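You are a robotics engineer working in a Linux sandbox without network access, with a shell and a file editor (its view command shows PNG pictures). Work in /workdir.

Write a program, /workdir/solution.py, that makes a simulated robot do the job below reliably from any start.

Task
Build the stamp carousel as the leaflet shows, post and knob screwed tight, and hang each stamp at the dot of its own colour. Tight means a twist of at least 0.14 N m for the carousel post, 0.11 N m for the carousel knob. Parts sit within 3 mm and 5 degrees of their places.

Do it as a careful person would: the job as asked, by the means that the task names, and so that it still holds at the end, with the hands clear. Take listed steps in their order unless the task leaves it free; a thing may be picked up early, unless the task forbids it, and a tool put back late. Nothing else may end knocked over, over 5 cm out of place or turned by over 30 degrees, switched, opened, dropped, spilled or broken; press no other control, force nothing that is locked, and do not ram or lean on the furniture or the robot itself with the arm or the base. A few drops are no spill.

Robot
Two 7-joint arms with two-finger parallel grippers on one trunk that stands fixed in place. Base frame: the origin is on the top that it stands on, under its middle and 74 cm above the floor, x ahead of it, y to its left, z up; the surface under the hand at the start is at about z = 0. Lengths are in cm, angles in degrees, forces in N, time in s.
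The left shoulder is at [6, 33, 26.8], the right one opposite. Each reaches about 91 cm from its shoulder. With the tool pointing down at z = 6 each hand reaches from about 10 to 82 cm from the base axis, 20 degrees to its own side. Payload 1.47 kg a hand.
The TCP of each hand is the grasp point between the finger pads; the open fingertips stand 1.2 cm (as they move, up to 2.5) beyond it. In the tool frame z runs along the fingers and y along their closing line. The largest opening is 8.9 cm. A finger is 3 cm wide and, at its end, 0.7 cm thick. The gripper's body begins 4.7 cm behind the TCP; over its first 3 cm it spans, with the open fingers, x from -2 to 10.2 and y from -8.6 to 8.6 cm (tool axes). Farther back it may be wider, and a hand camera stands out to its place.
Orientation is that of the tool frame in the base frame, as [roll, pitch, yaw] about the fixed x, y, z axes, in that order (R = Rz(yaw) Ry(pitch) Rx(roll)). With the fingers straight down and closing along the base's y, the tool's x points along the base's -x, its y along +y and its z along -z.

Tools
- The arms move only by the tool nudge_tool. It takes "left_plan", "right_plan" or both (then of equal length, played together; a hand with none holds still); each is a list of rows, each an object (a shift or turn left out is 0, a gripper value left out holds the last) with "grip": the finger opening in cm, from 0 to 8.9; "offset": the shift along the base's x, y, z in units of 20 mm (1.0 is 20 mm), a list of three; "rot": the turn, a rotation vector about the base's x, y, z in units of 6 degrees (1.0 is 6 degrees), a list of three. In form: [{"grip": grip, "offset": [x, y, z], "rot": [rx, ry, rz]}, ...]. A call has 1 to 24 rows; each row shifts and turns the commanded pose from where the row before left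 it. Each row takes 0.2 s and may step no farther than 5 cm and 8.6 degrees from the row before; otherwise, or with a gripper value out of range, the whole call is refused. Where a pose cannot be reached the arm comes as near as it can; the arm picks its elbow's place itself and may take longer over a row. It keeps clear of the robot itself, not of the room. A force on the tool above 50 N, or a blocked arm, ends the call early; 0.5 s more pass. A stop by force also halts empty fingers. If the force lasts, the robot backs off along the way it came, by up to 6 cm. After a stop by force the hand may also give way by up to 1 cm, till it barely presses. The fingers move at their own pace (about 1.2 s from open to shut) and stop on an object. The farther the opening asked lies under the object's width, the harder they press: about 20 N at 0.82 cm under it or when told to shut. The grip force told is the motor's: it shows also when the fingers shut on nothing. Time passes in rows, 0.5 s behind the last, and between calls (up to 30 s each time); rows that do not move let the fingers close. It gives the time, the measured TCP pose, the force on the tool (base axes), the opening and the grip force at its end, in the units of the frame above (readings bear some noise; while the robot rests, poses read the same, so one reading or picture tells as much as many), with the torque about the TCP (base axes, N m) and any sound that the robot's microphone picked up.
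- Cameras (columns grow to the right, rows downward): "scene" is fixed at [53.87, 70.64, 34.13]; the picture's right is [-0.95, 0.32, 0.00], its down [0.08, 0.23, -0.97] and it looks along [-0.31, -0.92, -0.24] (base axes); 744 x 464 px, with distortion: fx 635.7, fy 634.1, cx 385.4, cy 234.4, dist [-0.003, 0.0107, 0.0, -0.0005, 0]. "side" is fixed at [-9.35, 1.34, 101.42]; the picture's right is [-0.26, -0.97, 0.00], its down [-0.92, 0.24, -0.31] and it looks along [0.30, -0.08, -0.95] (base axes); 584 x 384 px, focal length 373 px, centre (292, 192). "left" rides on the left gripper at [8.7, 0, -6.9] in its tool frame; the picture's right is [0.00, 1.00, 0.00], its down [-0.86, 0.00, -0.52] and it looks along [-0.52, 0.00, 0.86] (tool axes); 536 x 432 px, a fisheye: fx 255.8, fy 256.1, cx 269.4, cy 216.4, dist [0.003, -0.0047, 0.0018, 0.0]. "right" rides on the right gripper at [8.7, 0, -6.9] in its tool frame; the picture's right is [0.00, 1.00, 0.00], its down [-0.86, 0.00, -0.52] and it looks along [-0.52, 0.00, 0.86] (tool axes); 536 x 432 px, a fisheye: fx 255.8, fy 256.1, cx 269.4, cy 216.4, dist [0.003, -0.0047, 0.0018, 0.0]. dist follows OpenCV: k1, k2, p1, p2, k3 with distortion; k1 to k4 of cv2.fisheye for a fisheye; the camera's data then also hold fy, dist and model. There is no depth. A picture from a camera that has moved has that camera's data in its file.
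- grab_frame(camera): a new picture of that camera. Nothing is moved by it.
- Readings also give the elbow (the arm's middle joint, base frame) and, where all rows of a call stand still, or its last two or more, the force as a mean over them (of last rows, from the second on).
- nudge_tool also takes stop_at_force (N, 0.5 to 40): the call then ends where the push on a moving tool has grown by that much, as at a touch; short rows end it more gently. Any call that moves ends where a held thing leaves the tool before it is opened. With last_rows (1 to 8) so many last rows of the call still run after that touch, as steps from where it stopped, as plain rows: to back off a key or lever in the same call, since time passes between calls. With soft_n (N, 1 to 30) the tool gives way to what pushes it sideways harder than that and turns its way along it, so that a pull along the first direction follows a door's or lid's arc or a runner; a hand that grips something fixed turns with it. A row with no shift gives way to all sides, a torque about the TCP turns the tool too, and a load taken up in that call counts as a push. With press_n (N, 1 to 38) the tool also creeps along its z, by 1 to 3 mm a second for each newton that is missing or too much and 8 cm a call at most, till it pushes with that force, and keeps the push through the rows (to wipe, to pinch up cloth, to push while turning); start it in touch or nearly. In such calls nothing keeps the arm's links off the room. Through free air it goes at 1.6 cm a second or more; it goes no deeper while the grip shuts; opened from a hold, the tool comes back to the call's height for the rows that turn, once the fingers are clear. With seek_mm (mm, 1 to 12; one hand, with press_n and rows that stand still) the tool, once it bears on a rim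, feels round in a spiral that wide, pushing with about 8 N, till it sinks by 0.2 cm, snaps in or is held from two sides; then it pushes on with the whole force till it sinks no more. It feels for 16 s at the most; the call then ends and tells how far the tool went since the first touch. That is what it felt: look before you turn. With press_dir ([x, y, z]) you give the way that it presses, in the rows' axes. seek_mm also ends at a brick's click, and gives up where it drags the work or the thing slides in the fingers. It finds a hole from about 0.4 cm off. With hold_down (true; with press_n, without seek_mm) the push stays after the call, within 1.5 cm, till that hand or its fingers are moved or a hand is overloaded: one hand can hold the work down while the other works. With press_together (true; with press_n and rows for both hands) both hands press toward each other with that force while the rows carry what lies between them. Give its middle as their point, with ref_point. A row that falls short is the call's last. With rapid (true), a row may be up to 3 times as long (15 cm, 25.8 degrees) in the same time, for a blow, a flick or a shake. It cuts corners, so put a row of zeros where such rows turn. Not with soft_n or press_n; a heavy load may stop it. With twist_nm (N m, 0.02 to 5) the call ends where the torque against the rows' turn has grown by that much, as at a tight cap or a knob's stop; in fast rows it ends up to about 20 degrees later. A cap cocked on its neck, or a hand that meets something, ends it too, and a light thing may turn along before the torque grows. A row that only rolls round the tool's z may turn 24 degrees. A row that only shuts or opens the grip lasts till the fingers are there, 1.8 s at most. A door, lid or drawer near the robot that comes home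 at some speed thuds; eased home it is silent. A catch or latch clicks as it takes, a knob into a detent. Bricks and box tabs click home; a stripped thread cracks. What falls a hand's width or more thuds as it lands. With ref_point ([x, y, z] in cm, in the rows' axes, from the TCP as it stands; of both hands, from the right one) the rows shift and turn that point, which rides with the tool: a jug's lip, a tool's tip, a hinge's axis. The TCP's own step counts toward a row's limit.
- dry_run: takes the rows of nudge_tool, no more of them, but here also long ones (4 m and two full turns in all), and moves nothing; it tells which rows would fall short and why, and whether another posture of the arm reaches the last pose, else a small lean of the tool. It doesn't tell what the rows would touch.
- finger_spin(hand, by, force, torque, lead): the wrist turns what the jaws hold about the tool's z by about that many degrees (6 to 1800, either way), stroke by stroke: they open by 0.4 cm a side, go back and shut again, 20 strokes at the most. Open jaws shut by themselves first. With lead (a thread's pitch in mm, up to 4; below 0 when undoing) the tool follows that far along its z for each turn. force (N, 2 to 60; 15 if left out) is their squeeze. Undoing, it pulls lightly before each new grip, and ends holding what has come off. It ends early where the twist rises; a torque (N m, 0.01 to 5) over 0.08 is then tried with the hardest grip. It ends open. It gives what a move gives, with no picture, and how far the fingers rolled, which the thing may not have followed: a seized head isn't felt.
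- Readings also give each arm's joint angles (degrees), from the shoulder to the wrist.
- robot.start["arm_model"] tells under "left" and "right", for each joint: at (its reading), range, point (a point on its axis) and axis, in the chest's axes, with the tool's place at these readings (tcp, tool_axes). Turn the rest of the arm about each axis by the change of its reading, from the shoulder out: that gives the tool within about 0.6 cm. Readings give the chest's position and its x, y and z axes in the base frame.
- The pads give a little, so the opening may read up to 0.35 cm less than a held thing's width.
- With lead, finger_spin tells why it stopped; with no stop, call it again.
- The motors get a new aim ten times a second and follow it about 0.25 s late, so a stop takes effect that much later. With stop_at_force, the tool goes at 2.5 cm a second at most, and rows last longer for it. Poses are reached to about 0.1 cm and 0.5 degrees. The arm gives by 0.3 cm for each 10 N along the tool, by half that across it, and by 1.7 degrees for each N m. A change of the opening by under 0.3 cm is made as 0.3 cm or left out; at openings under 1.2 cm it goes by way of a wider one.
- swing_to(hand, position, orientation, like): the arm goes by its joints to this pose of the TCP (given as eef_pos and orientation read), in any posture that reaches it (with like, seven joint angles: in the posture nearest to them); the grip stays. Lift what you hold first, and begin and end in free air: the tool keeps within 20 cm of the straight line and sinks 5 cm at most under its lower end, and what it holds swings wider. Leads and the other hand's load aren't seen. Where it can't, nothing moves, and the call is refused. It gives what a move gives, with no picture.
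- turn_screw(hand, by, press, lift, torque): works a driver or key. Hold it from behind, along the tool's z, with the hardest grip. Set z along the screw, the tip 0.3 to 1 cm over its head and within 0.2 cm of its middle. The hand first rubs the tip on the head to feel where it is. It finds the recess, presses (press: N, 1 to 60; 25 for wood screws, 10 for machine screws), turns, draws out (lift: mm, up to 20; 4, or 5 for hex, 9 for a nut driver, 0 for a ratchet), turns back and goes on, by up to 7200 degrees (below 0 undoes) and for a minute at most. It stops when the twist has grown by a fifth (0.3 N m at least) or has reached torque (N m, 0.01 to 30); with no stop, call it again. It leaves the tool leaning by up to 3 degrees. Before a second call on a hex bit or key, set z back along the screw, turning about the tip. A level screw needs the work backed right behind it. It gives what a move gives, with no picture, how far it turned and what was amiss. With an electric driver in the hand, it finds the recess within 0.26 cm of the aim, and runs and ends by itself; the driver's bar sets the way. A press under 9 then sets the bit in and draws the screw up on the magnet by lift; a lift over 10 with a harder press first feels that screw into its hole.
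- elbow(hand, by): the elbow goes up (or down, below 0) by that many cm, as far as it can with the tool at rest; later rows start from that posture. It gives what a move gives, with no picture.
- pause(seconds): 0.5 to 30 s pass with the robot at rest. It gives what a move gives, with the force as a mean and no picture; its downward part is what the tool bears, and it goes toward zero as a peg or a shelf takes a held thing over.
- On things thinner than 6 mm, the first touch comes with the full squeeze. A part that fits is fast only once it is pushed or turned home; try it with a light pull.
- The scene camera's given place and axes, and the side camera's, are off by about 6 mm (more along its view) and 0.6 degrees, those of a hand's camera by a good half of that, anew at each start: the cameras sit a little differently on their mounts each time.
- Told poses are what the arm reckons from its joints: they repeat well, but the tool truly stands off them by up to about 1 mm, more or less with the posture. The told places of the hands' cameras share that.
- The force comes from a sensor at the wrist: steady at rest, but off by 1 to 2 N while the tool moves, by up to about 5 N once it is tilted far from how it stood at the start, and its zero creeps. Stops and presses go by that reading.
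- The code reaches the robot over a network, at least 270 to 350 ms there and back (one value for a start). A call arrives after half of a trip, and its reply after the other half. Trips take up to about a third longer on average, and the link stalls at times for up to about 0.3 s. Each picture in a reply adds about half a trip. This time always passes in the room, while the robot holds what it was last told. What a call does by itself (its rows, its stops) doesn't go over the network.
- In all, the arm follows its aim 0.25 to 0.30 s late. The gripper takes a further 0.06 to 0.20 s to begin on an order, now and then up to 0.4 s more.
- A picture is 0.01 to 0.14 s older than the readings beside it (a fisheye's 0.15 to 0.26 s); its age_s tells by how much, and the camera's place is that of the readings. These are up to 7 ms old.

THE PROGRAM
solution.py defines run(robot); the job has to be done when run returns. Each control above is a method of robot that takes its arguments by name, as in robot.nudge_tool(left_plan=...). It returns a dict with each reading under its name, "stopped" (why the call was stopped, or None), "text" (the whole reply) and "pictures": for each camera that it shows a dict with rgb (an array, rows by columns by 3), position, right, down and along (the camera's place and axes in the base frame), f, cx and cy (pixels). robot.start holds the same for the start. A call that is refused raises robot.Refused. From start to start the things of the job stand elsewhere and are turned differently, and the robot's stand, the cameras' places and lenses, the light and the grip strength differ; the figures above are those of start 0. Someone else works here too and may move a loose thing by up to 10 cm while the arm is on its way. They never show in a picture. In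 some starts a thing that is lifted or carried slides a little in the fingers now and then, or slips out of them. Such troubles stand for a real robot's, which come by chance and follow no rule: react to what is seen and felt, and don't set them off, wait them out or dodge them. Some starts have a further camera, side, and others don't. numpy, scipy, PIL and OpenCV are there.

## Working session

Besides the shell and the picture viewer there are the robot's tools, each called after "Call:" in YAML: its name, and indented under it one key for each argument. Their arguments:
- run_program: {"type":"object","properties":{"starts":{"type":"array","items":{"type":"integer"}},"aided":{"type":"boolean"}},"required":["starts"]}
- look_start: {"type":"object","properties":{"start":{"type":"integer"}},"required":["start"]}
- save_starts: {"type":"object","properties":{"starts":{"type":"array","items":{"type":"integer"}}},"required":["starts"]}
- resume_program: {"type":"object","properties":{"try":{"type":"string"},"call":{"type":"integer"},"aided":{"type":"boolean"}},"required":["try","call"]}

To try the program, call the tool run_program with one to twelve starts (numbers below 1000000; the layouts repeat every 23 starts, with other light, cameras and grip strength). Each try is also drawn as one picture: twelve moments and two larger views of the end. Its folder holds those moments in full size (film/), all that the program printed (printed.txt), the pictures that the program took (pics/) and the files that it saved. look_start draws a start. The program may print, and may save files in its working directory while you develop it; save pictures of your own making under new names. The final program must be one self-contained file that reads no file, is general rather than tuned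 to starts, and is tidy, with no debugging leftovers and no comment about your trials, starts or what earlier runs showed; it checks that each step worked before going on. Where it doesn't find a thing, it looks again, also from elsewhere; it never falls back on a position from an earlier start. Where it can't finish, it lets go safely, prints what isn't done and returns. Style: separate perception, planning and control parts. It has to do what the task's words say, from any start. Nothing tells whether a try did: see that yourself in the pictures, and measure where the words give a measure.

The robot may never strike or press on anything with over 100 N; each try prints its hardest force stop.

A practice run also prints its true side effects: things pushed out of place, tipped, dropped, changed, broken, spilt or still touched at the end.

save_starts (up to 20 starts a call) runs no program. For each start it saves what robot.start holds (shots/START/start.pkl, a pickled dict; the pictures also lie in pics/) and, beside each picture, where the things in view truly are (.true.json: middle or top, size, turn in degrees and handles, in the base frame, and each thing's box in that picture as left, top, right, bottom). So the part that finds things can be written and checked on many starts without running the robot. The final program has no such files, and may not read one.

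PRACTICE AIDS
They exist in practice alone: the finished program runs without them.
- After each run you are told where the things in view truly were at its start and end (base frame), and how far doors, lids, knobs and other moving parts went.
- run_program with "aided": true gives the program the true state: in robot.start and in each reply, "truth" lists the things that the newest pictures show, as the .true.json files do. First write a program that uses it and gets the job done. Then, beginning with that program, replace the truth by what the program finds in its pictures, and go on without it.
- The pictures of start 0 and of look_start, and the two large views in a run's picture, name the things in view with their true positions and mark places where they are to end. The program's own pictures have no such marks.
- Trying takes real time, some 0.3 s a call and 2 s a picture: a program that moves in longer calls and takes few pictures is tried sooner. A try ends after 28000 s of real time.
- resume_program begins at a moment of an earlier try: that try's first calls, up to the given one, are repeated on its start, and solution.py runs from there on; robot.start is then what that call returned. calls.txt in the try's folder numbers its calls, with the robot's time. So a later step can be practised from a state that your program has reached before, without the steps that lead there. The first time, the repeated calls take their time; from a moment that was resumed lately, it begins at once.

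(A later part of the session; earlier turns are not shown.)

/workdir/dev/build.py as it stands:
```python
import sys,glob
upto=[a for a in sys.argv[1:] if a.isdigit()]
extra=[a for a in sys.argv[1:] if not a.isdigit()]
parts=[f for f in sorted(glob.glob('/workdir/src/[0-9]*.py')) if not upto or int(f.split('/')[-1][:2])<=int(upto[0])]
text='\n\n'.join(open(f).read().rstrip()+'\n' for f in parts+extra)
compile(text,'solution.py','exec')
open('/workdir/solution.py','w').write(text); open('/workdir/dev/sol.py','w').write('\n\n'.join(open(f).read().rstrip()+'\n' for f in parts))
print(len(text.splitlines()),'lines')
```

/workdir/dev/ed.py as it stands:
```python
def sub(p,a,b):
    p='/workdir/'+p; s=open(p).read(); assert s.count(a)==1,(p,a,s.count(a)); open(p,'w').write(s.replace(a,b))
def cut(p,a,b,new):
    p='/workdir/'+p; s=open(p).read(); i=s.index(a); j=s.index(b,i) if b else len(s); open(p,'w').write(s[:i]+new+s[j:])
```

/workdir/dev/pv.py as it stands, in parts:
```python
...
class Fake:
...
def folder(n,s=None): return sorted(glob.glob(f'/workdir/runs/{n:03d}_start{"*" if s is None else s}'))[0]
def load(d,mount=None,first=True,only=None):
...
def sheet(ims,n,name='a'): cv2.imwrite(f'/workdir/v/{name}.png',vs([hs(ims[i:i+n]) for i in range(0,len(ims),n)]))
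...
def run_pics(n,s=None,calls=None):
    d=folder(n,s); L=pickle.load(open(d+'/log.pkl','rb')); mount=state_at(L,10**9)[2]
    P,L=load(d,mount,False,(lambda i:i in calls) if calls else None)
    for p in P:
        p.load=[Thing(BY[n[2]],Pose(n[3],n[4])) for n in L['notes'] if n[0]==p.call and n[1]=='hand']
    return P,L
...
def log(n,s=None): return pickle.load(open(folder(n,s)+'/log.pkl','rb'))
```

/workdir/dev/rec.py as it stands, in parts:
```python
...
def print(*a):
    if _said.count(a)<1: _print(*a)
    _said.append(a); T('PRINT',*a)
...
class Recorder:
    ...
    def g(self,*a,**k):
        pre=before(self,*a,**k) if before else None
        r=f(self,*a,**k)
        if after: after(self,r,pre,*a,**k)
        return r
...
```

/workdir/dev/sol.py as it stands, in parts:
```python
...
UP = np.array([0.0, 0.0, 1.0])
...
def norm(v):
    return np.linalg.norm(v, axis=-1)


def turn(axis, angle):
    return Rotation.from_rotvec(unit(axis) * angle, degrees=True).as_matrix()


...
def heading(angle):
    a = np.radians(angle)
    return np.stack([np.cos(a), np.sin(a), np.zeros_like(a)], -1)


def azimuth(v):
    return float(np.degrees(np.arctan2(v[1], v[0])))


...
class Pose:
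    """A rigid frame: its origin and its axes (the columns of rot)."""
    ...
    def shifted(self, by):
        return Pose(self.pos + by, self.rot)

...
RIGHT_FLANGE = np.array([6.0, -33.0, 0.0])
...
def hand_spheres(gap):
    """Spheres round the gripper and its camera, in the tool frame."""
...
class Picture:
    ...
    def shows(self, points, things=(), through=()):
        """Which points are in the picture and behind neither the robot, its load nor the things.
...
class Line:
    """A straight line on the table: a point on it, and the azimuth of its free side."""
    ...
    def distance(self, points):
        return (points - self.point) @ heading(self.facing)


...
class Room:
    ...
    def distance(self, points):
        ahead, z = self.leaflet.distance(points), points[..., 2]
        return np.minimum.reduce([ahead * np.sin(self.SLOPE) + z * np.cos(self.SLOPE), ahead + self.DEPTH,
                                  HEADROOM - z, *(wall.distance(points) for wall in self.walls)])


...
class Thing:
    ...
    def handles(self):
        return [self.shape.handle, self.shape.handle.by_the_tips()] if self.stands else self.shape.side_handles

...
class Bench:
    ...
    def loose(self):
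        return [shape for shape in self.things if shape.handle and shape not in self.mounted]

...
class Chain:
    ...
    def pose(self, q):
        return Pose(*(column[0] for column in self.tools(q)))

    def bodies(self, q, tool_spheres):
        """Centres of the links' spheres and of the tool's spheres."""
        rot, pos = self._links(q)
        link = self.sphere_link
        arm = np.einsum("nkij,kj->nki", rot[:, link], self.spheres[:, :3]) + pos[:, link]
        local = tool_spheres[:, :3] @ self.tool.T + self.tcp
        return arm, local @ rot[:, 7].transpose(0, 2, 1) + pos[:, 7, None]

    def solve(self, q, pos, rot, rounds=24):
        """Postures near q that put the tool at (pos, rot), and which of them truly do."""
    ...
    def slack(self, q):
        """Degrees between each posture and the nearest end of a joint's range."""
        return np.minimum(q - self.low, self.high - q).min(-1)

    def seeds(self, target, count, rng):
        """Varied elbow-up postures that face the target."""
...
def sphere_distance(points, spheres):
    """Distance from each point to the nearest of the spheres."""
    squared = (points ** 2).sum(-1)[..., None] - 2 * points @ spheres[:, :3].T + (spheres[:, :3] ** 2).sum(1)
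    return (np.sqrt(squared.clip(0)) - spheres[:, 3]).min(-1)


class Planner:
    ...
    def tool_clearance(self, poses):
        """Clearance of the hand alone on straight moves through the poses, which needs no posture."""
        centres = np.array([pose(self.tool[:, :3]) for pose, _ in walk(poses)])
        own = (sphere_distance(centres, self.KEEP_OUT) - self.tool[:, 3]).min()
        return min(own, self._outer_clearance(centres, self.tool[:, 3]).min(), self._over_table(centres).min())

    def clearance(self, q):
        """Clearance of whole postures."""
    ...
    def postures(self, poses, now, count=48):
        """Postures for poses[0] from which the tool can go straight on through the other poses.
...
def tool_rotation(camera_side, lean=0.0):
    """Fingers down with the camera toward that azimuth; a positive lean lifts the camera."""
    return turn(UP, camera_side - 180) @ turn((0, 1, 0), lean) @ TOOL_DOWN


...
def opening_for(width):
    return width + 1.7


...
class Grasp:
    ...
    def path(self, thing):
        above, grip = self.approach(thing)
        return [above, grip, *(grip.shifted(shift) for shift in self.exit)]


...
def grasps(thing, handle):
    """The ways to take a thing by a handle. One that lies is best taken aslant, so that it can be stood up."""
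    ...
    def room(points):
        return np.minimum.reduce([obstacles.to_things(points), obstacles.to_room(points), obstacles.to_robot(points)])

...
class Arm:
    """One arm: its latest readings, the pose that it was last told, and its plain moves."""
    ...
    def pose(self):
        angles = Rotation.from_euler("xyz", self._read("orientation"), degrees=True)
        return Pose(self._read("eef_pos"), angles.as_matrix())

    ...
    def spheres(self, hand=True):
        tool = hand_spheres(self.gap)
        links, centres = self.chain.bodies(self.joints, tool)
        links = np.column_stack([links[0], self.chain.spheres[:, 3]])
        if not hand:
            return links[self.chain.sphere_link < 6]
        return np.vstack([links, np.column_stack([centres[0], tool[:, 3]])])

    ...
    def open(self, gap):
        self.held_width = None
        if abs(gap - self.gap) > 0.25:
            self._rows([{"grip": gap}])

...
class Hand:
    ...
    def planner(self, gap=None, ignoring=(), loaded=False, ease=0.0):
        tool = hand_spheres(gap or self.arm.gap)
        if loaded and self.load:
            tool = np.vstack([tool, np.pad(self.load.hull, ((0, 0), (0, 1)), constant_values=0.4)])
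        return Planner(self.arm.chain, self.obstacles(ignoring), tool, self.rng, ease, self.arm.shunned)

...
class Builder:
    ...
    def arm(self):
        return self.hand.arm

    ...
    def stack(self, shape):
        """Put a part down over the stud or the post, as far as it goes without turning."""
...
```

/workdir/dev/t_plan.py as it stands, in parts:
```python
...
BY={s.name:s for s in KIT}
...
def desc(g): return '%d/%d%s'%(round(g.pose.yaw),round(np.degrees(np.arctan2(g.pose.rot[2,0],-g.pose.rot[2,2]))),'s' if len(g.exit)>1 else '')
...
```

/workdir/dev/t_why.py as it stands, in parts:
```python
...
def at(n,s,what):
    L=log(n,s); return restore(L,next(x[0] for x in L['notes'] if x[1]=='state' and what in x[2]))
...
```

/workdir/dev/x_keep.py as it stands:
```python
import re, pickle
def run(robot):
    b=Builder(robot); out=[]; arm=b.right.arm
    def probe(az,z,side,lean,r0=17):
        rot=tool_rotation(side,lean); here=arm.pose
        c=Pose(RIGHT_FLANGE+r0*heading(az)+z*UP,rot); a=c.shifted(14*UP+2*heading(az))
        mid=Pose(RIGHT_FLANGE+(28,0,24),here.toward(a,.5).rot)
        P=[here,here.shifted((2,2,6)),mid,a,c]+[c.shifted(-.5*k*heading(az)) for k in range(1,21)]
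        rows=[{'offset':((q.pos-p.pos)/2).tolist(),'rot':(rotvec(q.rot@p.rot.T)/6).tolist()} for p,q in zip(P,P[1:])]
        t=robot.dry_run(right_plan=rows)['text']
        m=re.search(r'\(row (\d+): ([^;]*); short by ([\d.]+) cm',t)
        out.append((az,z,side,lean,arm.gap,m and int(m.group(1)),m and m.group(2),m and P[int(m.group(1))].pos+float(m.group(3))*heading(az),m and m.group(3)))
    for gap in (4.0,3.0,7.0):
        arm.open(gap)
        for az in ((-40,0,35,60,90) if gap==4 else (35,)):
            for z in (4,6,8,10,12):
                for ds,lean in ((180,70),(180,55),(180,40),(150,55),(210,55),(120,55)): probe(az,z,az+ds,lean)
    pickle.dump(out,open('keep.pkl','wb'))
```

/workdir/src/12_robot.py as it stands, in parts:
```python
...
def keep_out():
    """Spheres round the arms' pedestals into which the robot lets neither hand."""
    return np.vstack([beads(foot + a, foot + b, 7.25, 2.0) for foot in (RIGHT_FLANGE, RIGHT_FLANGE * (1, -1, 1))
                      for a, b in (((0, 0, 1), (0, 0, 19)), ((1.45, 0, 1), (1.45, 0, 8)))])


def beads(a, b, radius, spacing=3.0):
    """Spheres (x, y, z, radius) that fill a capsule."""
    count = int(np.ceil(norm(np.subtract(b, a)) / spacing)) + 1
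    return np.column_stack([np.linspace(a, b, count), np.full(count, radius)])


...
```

```bash
cd /workdir && cat src/22_room.py | sed -n 1,45p; cd dev; cat > t_k.py <<'E'
from t_why import *
for b,sh in ((at(29,12,'green'),BY['white stamp']),(at(29,16,'spacer'),BY['brown stamp'])):
    B=b.bench; t=B.things[sh]; near=[s for s in B.loose() if norm(B.things[s].middle-t.middle)<16]
    for ig in ([sh],near):
      for h in t.handles:
        pl=b.hand.planner(opening_for(h.width),ig); G=grasps(t,h); c=np.array([pl.tool_clearance(g.path(t)) for g in G])
        print(sh.name,len(ig),h.on_pads,'%.2f'%c.max(),[(desc(G[i]),round(c[i],1).item(),len(pl.postures(G[i].path(t),b.arm.joints))) for i in np.argsort(-c)[:6] if c[i]>0])
P,L=run_pics(29,16,range(1,45)); print([p.call for p in P])
sheet([cv2.resize(bgr(p),None,fx=.8,fy=.8) for p in P if p.shows(np.array([[62.5,-69.5,1.]]))[0]][-2:],2)
E
python3 t_k.py
```

```text
@dataclass(frozen=True)
class Line:
    """A straight line on the table: a point on it, and the azimuth of its free side."""
    point: np.ndarray
    facing: float

    def distance(self, points):
        return (points - self.point) @ heading(self.facing)


@dataclass(frozen=True)
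class Room:
    """The wall on the right and the leaflet, which leans back from its lower edge to the rear wall."""
    walls: tuple
    leaflet: Line = Line(np.array([47.0, 0.0, 0.0]), 180.0)
    SLOPE = np.radians(60.0)
    DEPTH = 15.0

    @staticmethod
    def around(body):
        """The tightest room that the robot could stand in as it does."""
        walls = []
        for facing in (80.0, 100.0):
            reach = (body[:, :3] @ heading(facing) - body[:, 3]).min() - 2.5
            walls.append(Line(reach * heading(facing), facing))
        return Room(tuple(walls))

    def distance(self, points):
        ahead, z = self.leaflet.distance(points), points[..., 2]
        return np.minimum.reduce([ahead * np.sin(self.SLOPE) + z * np.cos(self.SLOPE), ahead + self.DEPTH,
                                  HEADROOM - z, *(wall.distance(points) for wall in self.walls)])


def find_wall(pictures):
    """The nearest long straight edge on the right of the table, or None."""
    cell, depth, frame = 0.25, 60.0, Pose.upright(25.0, -38.0, yaw=-90.0)
    sideways = np.arange(-27, 27, 0.75)
    points = frame(grid(np.arange(-6, depth + 6, cell), sideways))
    total, count = np.zeros(points.shape[:2]), np.zeros(points.shape[:2])
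    for picture in pictures:
        pixels = picture.project(points)
        step = 1.5 * unit(picture.project(points + (0, 0.1, 0)) - pixels)
        near, far = picture.sample(pixels + step), picture.sample(pixels - step)
        contrast = norm(near - far) / (norm(near + far) / 2 + 0.4)
        seen = picture.shows(points)
white stamp 1 (1.4, 1.75) -0.87 []
white stamp 1 (-0.9, 2.0) -0.47 []
white stamp 4 (1.4, 1.75) -0.87 []
white stamp 4 (-0.9, 2.0) -0.40 []
brown stamp 1 (1.4, 1.75) -0.22 []
brown stamp 1 (-0.9, 2.0) 0.68 [('-60/-40', 0.7, 0), ('135/40', 0.2, 0), ('150/40', 0.2, 7), ('120/40', 0.2, 0), ('-75/-40', 0.1, 0), ('105/40', 0.1, 0)]
brown stamp 3 (1.4, 1.75) -0.22 []
brown stamp 3 (-0.9, 2.0) 0.87 [('135/55', 0.9, 0), ('-45/-40', 0.8, 0), ('-60/-40', 0.7, 0), ('150/70', 0.6, 0), ('150/55', 0.4, 0), ('-30/-55', 0.3, 0)]
[2, 7, 10, 13, 16, 19, 22, 25, 28, 31, 35, 43]
```

View /workdir/v/a.png

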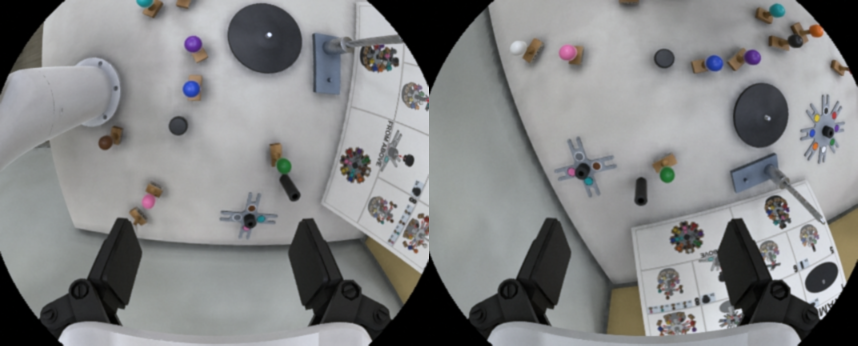

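```bash
cd /workdir/dev; cat > t_k.py <<'E'
from t_why import *
def parts(pl,q):
    link,radii=pl.chain.sphere_link,pl.chain.spheres[:,3]; arm,tool=pl.chain.bodies(q,pl.tool); o=pl.obstacles; m=link>=2
    return [round(float((f(arm[:,m])-radii[m]).min()),1) for f in (o.to_things,o.to_room,o.to_robot)]
for b,sh in ((at(29,12,'green'),BY['white stamp']),(at(29,16,'spacer'),BY['brown stamp'])):
    B=b.bench; t=B.things[sh]; near=[s for s in B.loose() if norm(B.things[s].middle-t.middle)<16]; print(sh.name,t.pose.yaw,B.room.walls[0])
    for ig,gap in (([sh,BY['green stamp']],3.3),(near,3.3)):
        h=replace(t.handles[1],sides=np.arange(0,360,7.5),leans=(-70,-60,-50,-40,-30,30,35,40,45,50,60,70,80))
        pl=b.hand.planner(gap,ig); G=grasps(t,h); c=np.array([pl.tool_clearance(g.path(t)) for g in G]); print(' ',len(ig),gap,'best %.2f n %d'%(c.max(),(c>0).sum())); R=[]
        for i in np.argsort(-c)[:40]:
            if c[i]<=0: break
            p=G[i].path(t)[1]; q,good=pl.chain.solve(pl.chain.seeds(p.pos,150,pl.rng),p.pos,p.rot); q=q[good]
            if not len(q): continue
            v=np.minimum(pl.clearance(q),(pl.chain.slack(q)-7)/3); k=v.argmax()
            R.append((-min(v[k],c[i]),'   az %d lean %s tool %.1f clr %.1f slack %d %s %s n %d'%(azimuth(-p.axis),desc(G[i]).split('/')[1],c[i],pl.clearance(q[k])[0],pl.chain.slack(q[k]),parts(pl,q[k]),q[k].round(),len(pl.postures(G[i].path(t),b.arm.joints)))))
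        for r in sorted(R)[:5]: print(r[1])
E
python3 t_k.py
```

```text
white stamp 52.942261350520084 Line(point=array([ 25.  , -57.75,   0.  ]), facing=np.float64(84.5))
  2 3.3 best -0.16 n 0
  4 3.3 best -0.14 n 0
brown stamp -20.60705822712607 Line(point=array([ 25., -67.,   0.]), facing=np.float64(87.5))
  2 3.3 best 0.96 n 37
   az -73 lean -30 tool 0.7 clr 1.0 slack 10 [4.2, 5.3, 17.4] [ -8. -74. -77. 169. -50.  95.  52.] n 17
   az -80 lean -40 tool 0.6 clr 0.9 slack 14 [4.7, 3.5, 20.3] [-112.  -18.   41.  166.   15.   70.   -7.] n 0
   az -65 lean -30 tool 0.6 clr 0.8 slack 10 [5.0, 6.1, 17.7] [ -7. -62. -71. 170. -45.  87.  42.] n 19
   az -58 lean 45 tool 0.6 clr 0.6 slack 8 [6.1, 4.7, 20.6] [-123.  -16.   67.  161.   12.   72.  166.] n 0
   az -73 lean 45 tool 1.0 clr 0.5 slack 9 [6.2, 2.5, 20.4] [  -7.  -16.  -66.  162.  -10.   71. -166.] n 0
  3 3.3 best 1.03 n 50
   az -73 lean -40 tool 0.9 clr 1.2 slack 14 [4.7, 4.1, 20.5] [-78. -14.  10. 166.   5.  68.  -0.] n 0
   az -65 lean -40 tool 0.8 clr 1.5 slack 14 [4.7, 5.0, 20.5] [-96. -16.  34. 165.   9.  69.  -7.] n 0
   az -73 lean -30 tool 0.7 clr 1.0 slack 10 [4.2, 5.8, 17.2] [ -9. -68. -75. 169. -47.  90.  49.] n 11
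   az -58 lean -50 tool 0.6 clr 1.6 slack 20 [5.8, 3.4, 20.5] [-155.    4.   94.  158.   -5.   73.    3.] n 0
   az -58 lean 50 tool 0.6 clr 1.5 slack 15 [4.9, 3.5, 18.7] [ 36.  68. -85. 153.  44.  99. 128.] n 0
```

```bash
cd /workdir/dev; python3 - <<'E'
s=open('t_k.py').read()
s=s.replace("def parts(","Grasp.approach=lambda g,t:[(t.pose@g.pose).shifted(4*UP),t.pose@g.pose]\ndef parts(").replace(",(at(29,16,'spacer'),BY['brown stamp']))",",)").replace("(near,3.3)","([sh,BY['green stamp']],3.95),(near,3.3)").replace("[:40]","[:80]")
open('t_k.py','w').write(s)
E
python3 t_k.py
```

```text
white stamp 52.942261350520084 Line(point=array([ 25.  , -57.75,   0.  ]), facing=np.float64(84.5))
  2 3.3 best 0.16 n 7
   az -52 lean -30 tool 0.1 clr -2.2 slack 6 [5.1, -0.7, 18.2] [-34. -38. -37. 173. -26.  73.   9.] n 0
   az -37 lean -50 tool 0.0 clr -3.2 slack 18 [5.4, -1.7, 19.7] [-110.   -9.   61.  161.   -5.   72.  -12.] n 0
   az -37 lean 50 tool 0.0 clr -3.2 slack 6 [5.4, -1.7, 19.7] [-108.   -8.   59.  161.   -5.   72.  168.] n 0
   az -44 lean -40 tool 0.1 clr -3.4 slack 12 [5.2, -1.9, 20.5] [-39. -18. -20. 167. -15.  71.  -2.] n 0
   az -44 lean 40 tool 0.1 clr -3.4 slack -2 [5.2, -1.9, 20.5] [-41. -18. -19. 167. -14.  70. 178.] n 0
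  2 3.95 best 0.04 n 2
   az -52 lean -30 tool 0.0 clr -2.2 slack 7 [5.1, -0.7, 18.1] [-33. -38. -37. 173. -26.  73.   9.] n 0
   az -44 lean 45 tool 0.0 clr -4.4 slack -1 [6.1, -2.9, 20.3] [-43. -10. -15. 163. -12.  71. 176.] n 0
  4 3.3 best 0.16 n 7
   az -52 lean -30 tool 0.1 clr -2.2 slack 7 [5.1, -0.7, 19.6] [147.  38. 143. 173. -26.  73.   9.] n 0
   az -37 lean -50 tool 0.0 clr -3.2 slack 18 [5.4, -1.7, 19.7] [  70.    9. -119.  161.   -5.   72.  -12.] n 0
   az -37 lean 50 tool 0.0 clr -3.2 slack 6 [5.4, -1.7, 19.7] [  71.    8. -121.  161.   -5.   72.  168.] n 0
   az -44 lean -40 tool 0.1 clr -3.4 slack 12 [5.2, -1.9, 20.5] [-39. -18. -21. 167. -15.  71.  -2.] n 0
   az -44 lean 40 tool 0.1 clr -3.4 slack -2 [5.2, -1.9, 20.5] [-40. -18. -20. 167. -15.  70. 178.] n 0
```

```bash
cd /workdir && python3 - <<'E'
s=open('dev/x_keep.py').read()
i=s.index("    for gap in")
s=s[:i]+"""    arm.open(3.3)
    for az in (-100,-80,-60,-40,0,60,80):
        for z in (4.5,7.0):
            for da in (35,50,65,80):
                for lean in (-55,-35,35,55,70):
                    back=az+(da if az<=0 else -da); probe(az,z,back+(180 if lean>0 else 0),lean,18)
    pickle.dump(out,open('keep.pkl','wb'))
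"""
open('dev/x_keep.py','w').write(s)
E
python3 dev/build.py dev/x_keep.py; cd dev; python3 - <<'E'
from pv import *
for n,s in ((21,2),(23,0)):
    L=log(n,s); w=[x for x in L['notes'] if x[1]=='state'][-1][3]['bench']['walls'][0]; W=Line(*w); a=Arm(Fake(L['start']),'right'); R=[]
    for i,(nm,k,c) in enumerate(L['calls'],1):
        if 'right_eef_pos' in c:
            a.reading=c; S=a.spheres(); d=W.distance(S[:,:3])-S[:,3]; R.append((round(d.min(),1).item(),i,S[d.argmin(),:3].round().tolist(),(c['stopped'] or '')[:90]))
    print(n,s,sorted(R)[:3])
E
```

```text
2318 lines
21 2 [(-0.5, 533, [-20.0, -43.0, 39.0], 'stopped (right hand): the arm was blocked (forearm on something outside); the commanded po'), (2.8, 187, [16.0, -39.0, 41.0], ''), (3.7, 80, [13.0, -38.0, 56.0], '')]
23 0 [(-0.8, 1, [40.0, -52.0, 37.0], ''), (-0.8, 3, [40.0, -52.0, 37.0], ''), (0.3, 2174, [4.0, -48.0, 53.0], '')]
```

Call:
resume_program:
  try: "024_start6"
  call: 546
  aided: true

```text
start 6: the program ran to its end; ended at 1469 s after 281 calls; force stops 0; side effects: none; picture: runs/030_start6/film.png
truly, at the start (base frame, cm): carousel foot middle [25.7, -4.2, 1.4], turned -70.0 degrees; spacer tube middle [38.3, 1.0, 3.1], turned -80.0 degrees; large fork disc middle [36.9, 16.8, 1.1], turned 3.0 degrees; black knob stamp middle [19.8, 8.0, 3.4], turned -85.0 degrees; yellow knob stamp middle [8.6, 17.7, 3.4], turned 81.0 degrees; blue knob stamp middle [24.0, -17.1, 3.4], turned 37.0 degrees; orange knob stamp middle [10.9, 6.1, 3.4], turned -47.0 degrees; white knob stamp middle [26.6, -39.6, 3.4], turned -179.0 degrees; green knob stamp middle [39.2, -11.5, 3.4], turned -100.0 degrees; purple knob stamp middle [8.6, -13.1, 3.4], turned -140.0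 degrees; red knob stamp middle [16.5, 22.8, 3.4], turned 92.0 degrees; small fork disc middle [43.1, -24.2, 1.1], turned -36.0 degrees; pink knob stamp middle [27.7, -25.3, 3.1], turned -120.0 degrees; teal knob stamp middle [25.4, 7.4, 3.1], turned -88.0 degrees; brown knob stamp middle [13.7, -27.8, 3.1], turned -85.0 degrees; grey knob stamp middle [16.4, 17.1, 3.1], turned -113.0 degrees
truly, at the end (base frame, cm): carousel foot middle [25.9, -3.9, 1.4], turned -79.0 degrees; spacer tube middle [25.9, -3.9, 12.9], turned -109.0 degrees; large fork disc middle [25.9, -3.9, 8.7], turned 29.0 degrees; black knob stamp middle [29.2, -9.7, 6.7], turned 27.0 degrees; yellow knob stamp middle [32.3, -5.6, 6.7], turned 74.0 degrees; blue knob stamp middle [31.6, -0.7, 6.7], turned 119.0 degrees; orange knob stamp middle [27.5, 2.3, 6.7], turned 165.0 degrees; white knob stamp middle [22.7, 1.8, 6.7], turned -150.0 degrees; green knob stamp middle [19.6, -2.2, 6.7], turned -106.0 degrees; purple knob stamp middle [20.3, -7.1, 6.7], turned -60.0 degrees; red knob stamp middle [24.0, -10.2, 6.7], turned -17.0 degrees; small fork disc middle [25.9, -3.9, 17.1], turned 39.0 degrees; pink knob stamp middle [27.7, -25.3, 3.1], turned -120.0 degrees; teal knob stamp middle [28.2, -1.8, 11.0], turned 123.0 degrees; brown knob stamp middle [13.7, -27.8, 3.1], turned -85.0 degrees; grey knob stamp middle [22.3, -6.8, 15.4], turned -50.0 degrees
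```

```bash
cd /workdir && python3 dev/build.py dev/rec.py && cd dev && cat > t_keep.py <<'E'
from pv import *
from scipy.optimize import least_squares
O=[o for n in (28,30) for o in pickle.load(open(folder(n)+'/keep.pkl','rb'))]
import collections; print(collections.Counter((o[6] if o[5] and o[5]>4 else 'early/none') for o in O))
O=[o for o in O if o[5] and o[5]>4 and 'body' in o[6]]
C=np.array([Pose(o[7],tool_rotation(o[2],o[3]))(hand_spheres(o[4])[:,:3])-RIGHT_FLANGE for o in O]); R=hand_spheres(4)[:,3]
grp=np.array(([0]*9+[1]*2+[1,2,3,3,3])*2+[3,3,4,4,5,5,5])
def D(v):
    hx,hy,top,m,cx,r=v[:6]; q=np.stack([abs(C[...,0])-hx,abs(C[...,1])-hy,C[...,2]-top],-1)
    return np.minimum(norm(q.clip(0))-m,norm(C[...,:2]-(cx,0))-r)-R-np.r_[0,v[6:]][grp]
f=least_squares(lambda v:np.r_[D(v).min(1),.05*v[6:]],[2,.5,8,6.5,.9,6.3,0,0,0,0,0],loss='soft_l1',f_scale=.1); e=D(f.x).min(1); g=grp[D(f.x).argmin(1)]
print(f.x,np.percentile(e,[2,10,50,90,98]))
for k in range(6): print(k,(g==k).sum(),np.percentile(e[g==k],[5,50,95]) if (g==k).any() else '')
E
python3 t_keep.py
```

```text
2385 lines
Counter({"the arm would meet the robot's body": 481, 'early/none': 9})
[ 2.23  0.27  7.25  6.41  0.51  6.86  0.04  0.18  0.    0.   -0.71] [-0.35 -0.17 -0.    0.18  0.44]
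0 346 [-0.21 -0.    0.23]
1 34 [-0.22  0.02  0.23]
2 84 [-0.31 -0.    0.19]
3 0 
4 0 
5 17 [-0.39 -0.02  0.57]
```

```bash
cd /workdir && cat > dev/e.py <<'E'
from ed import *
cut('src/12_robot.py','    return np.vstack([beads(foot + a','def beads(','''    return np.vstack([beads(foot + (x, 0, 1), foot + (x, 0, top), radius, 2.0)
                      for foot in (RIGHT_FLANGE, RIGHT_FLANGE * (1, -1, 1))
                      for x, top, radius in ((0.5, 19, 7.0), (2.1, 7.3, 6.7), (-2.1, 7.3, 6.7))])


''')
E
python3 dev/e.py; python3 dev/build.py dev/rec.py; cd dev; cat > t_k.py <<'E'
from t_why import *
b=at(29,12,'green'); sh=BY['white stamp']; B=b.bench; t=B.things[sh]; ch=b.arm.chain; rng=np.random.default_rng(0); K=keep_out()
def ev(p,gap):
    S=hand_spheres(gap); c=p(S[:,:3]); k=(sphere_distance(c,K)-S[:,3]).min(); w=(B.room.distance(c)-S[:,3]).min(); z=(c[:,2]-S[:,3]).min()
    if k<0 or w<0 or z<.2: return None
    q,g=ch.solve(ch.seeds(p.pos,40,rng),p.pos,p.rot); q=q[g&(ch.slack(q)>4)]
    if not len(q): return None
    pl=b.hand.planner(gap,B.loose(),ease=1.0); v=pl.clearance(q); arm,_=ch.bodies(q[v.argmax()],S)
    return v.max(),k,w,(B.room.distance(arm[0])-ch.spheres[:,3]).min()
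for name,pt,gap,azs,rolls in (('knob',t.pose(5.6*UP),3.1,range(-60,31,5),(0,)),('knob',t.pose(5.6*UP),3.1,range(-60,31,5),(-15,15)),('knob',t.pose(5.6*UP),3.1,range(-60,31,10),(-30,30)),('block',t.pose((0,-1.4,.8)),2.9,(-37,),(0,))):
    R=[]
    for az in azs:
        for lean in (-70,-55,-45,-35,-25,25,35,45,55,70,85):
            for roll in rolls:
                rot=turn(heading(az),roll)@tool_rotation(az+(180 if lean>0 else 0),lean); p=Pose(pt-rot@(.9*rot[2,0],0,2.0),rot); r=ev(p,gap)
                if r: R.append((*np.round(r,1).tolist(),az,lean,roll))
    print(name,rolls,sorted(R)[::-1][:5])
E
python3 t_k.py
```

```text
2386 lines
knob (0,) [(0.4, 0.7, 1.5, 0.4, -55, -25, 0), (0.4, 0.4, 4.1, 1.2, -35, -35, 0), (0.4, 0.4, 3.9, 0.9, -30, -45, 0), (0.4, 0.4, 3.9, 0.8, -30, 45, 0), (0.4, 0.4, 3.6, 0.8, -25, 70, 0)]
knob (-15, 15) [(0.8, 0.8, 1.3, 0.9, -55, -35, -15), (0.6, 0.7, 2.4, 0.6, -45, -45, -15), (0.6, 0.7, 2.2, 2.2, -50, -35, -15), (0.5, 0.8, 1.6, 0.6, -60, -25, -15), (0.5, 0.5, 4.2, 1.6, -35, 55, -15)]
knob (-30, 30) [(0.9, 0.9, 1.0, 2.3, -60, -35, -30), (0.7, 0.8, 2.4, 5.9, -60, -25, -30), (0.7, 0.8, 1.6, 1.9, -50, -45, -30), (0.6, 0.7, 2.8, 5.4, -50, -35, -30), (0.6, 0.6, 5.0, 2.3, -40, 55, -30)]
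block (0,) []
```

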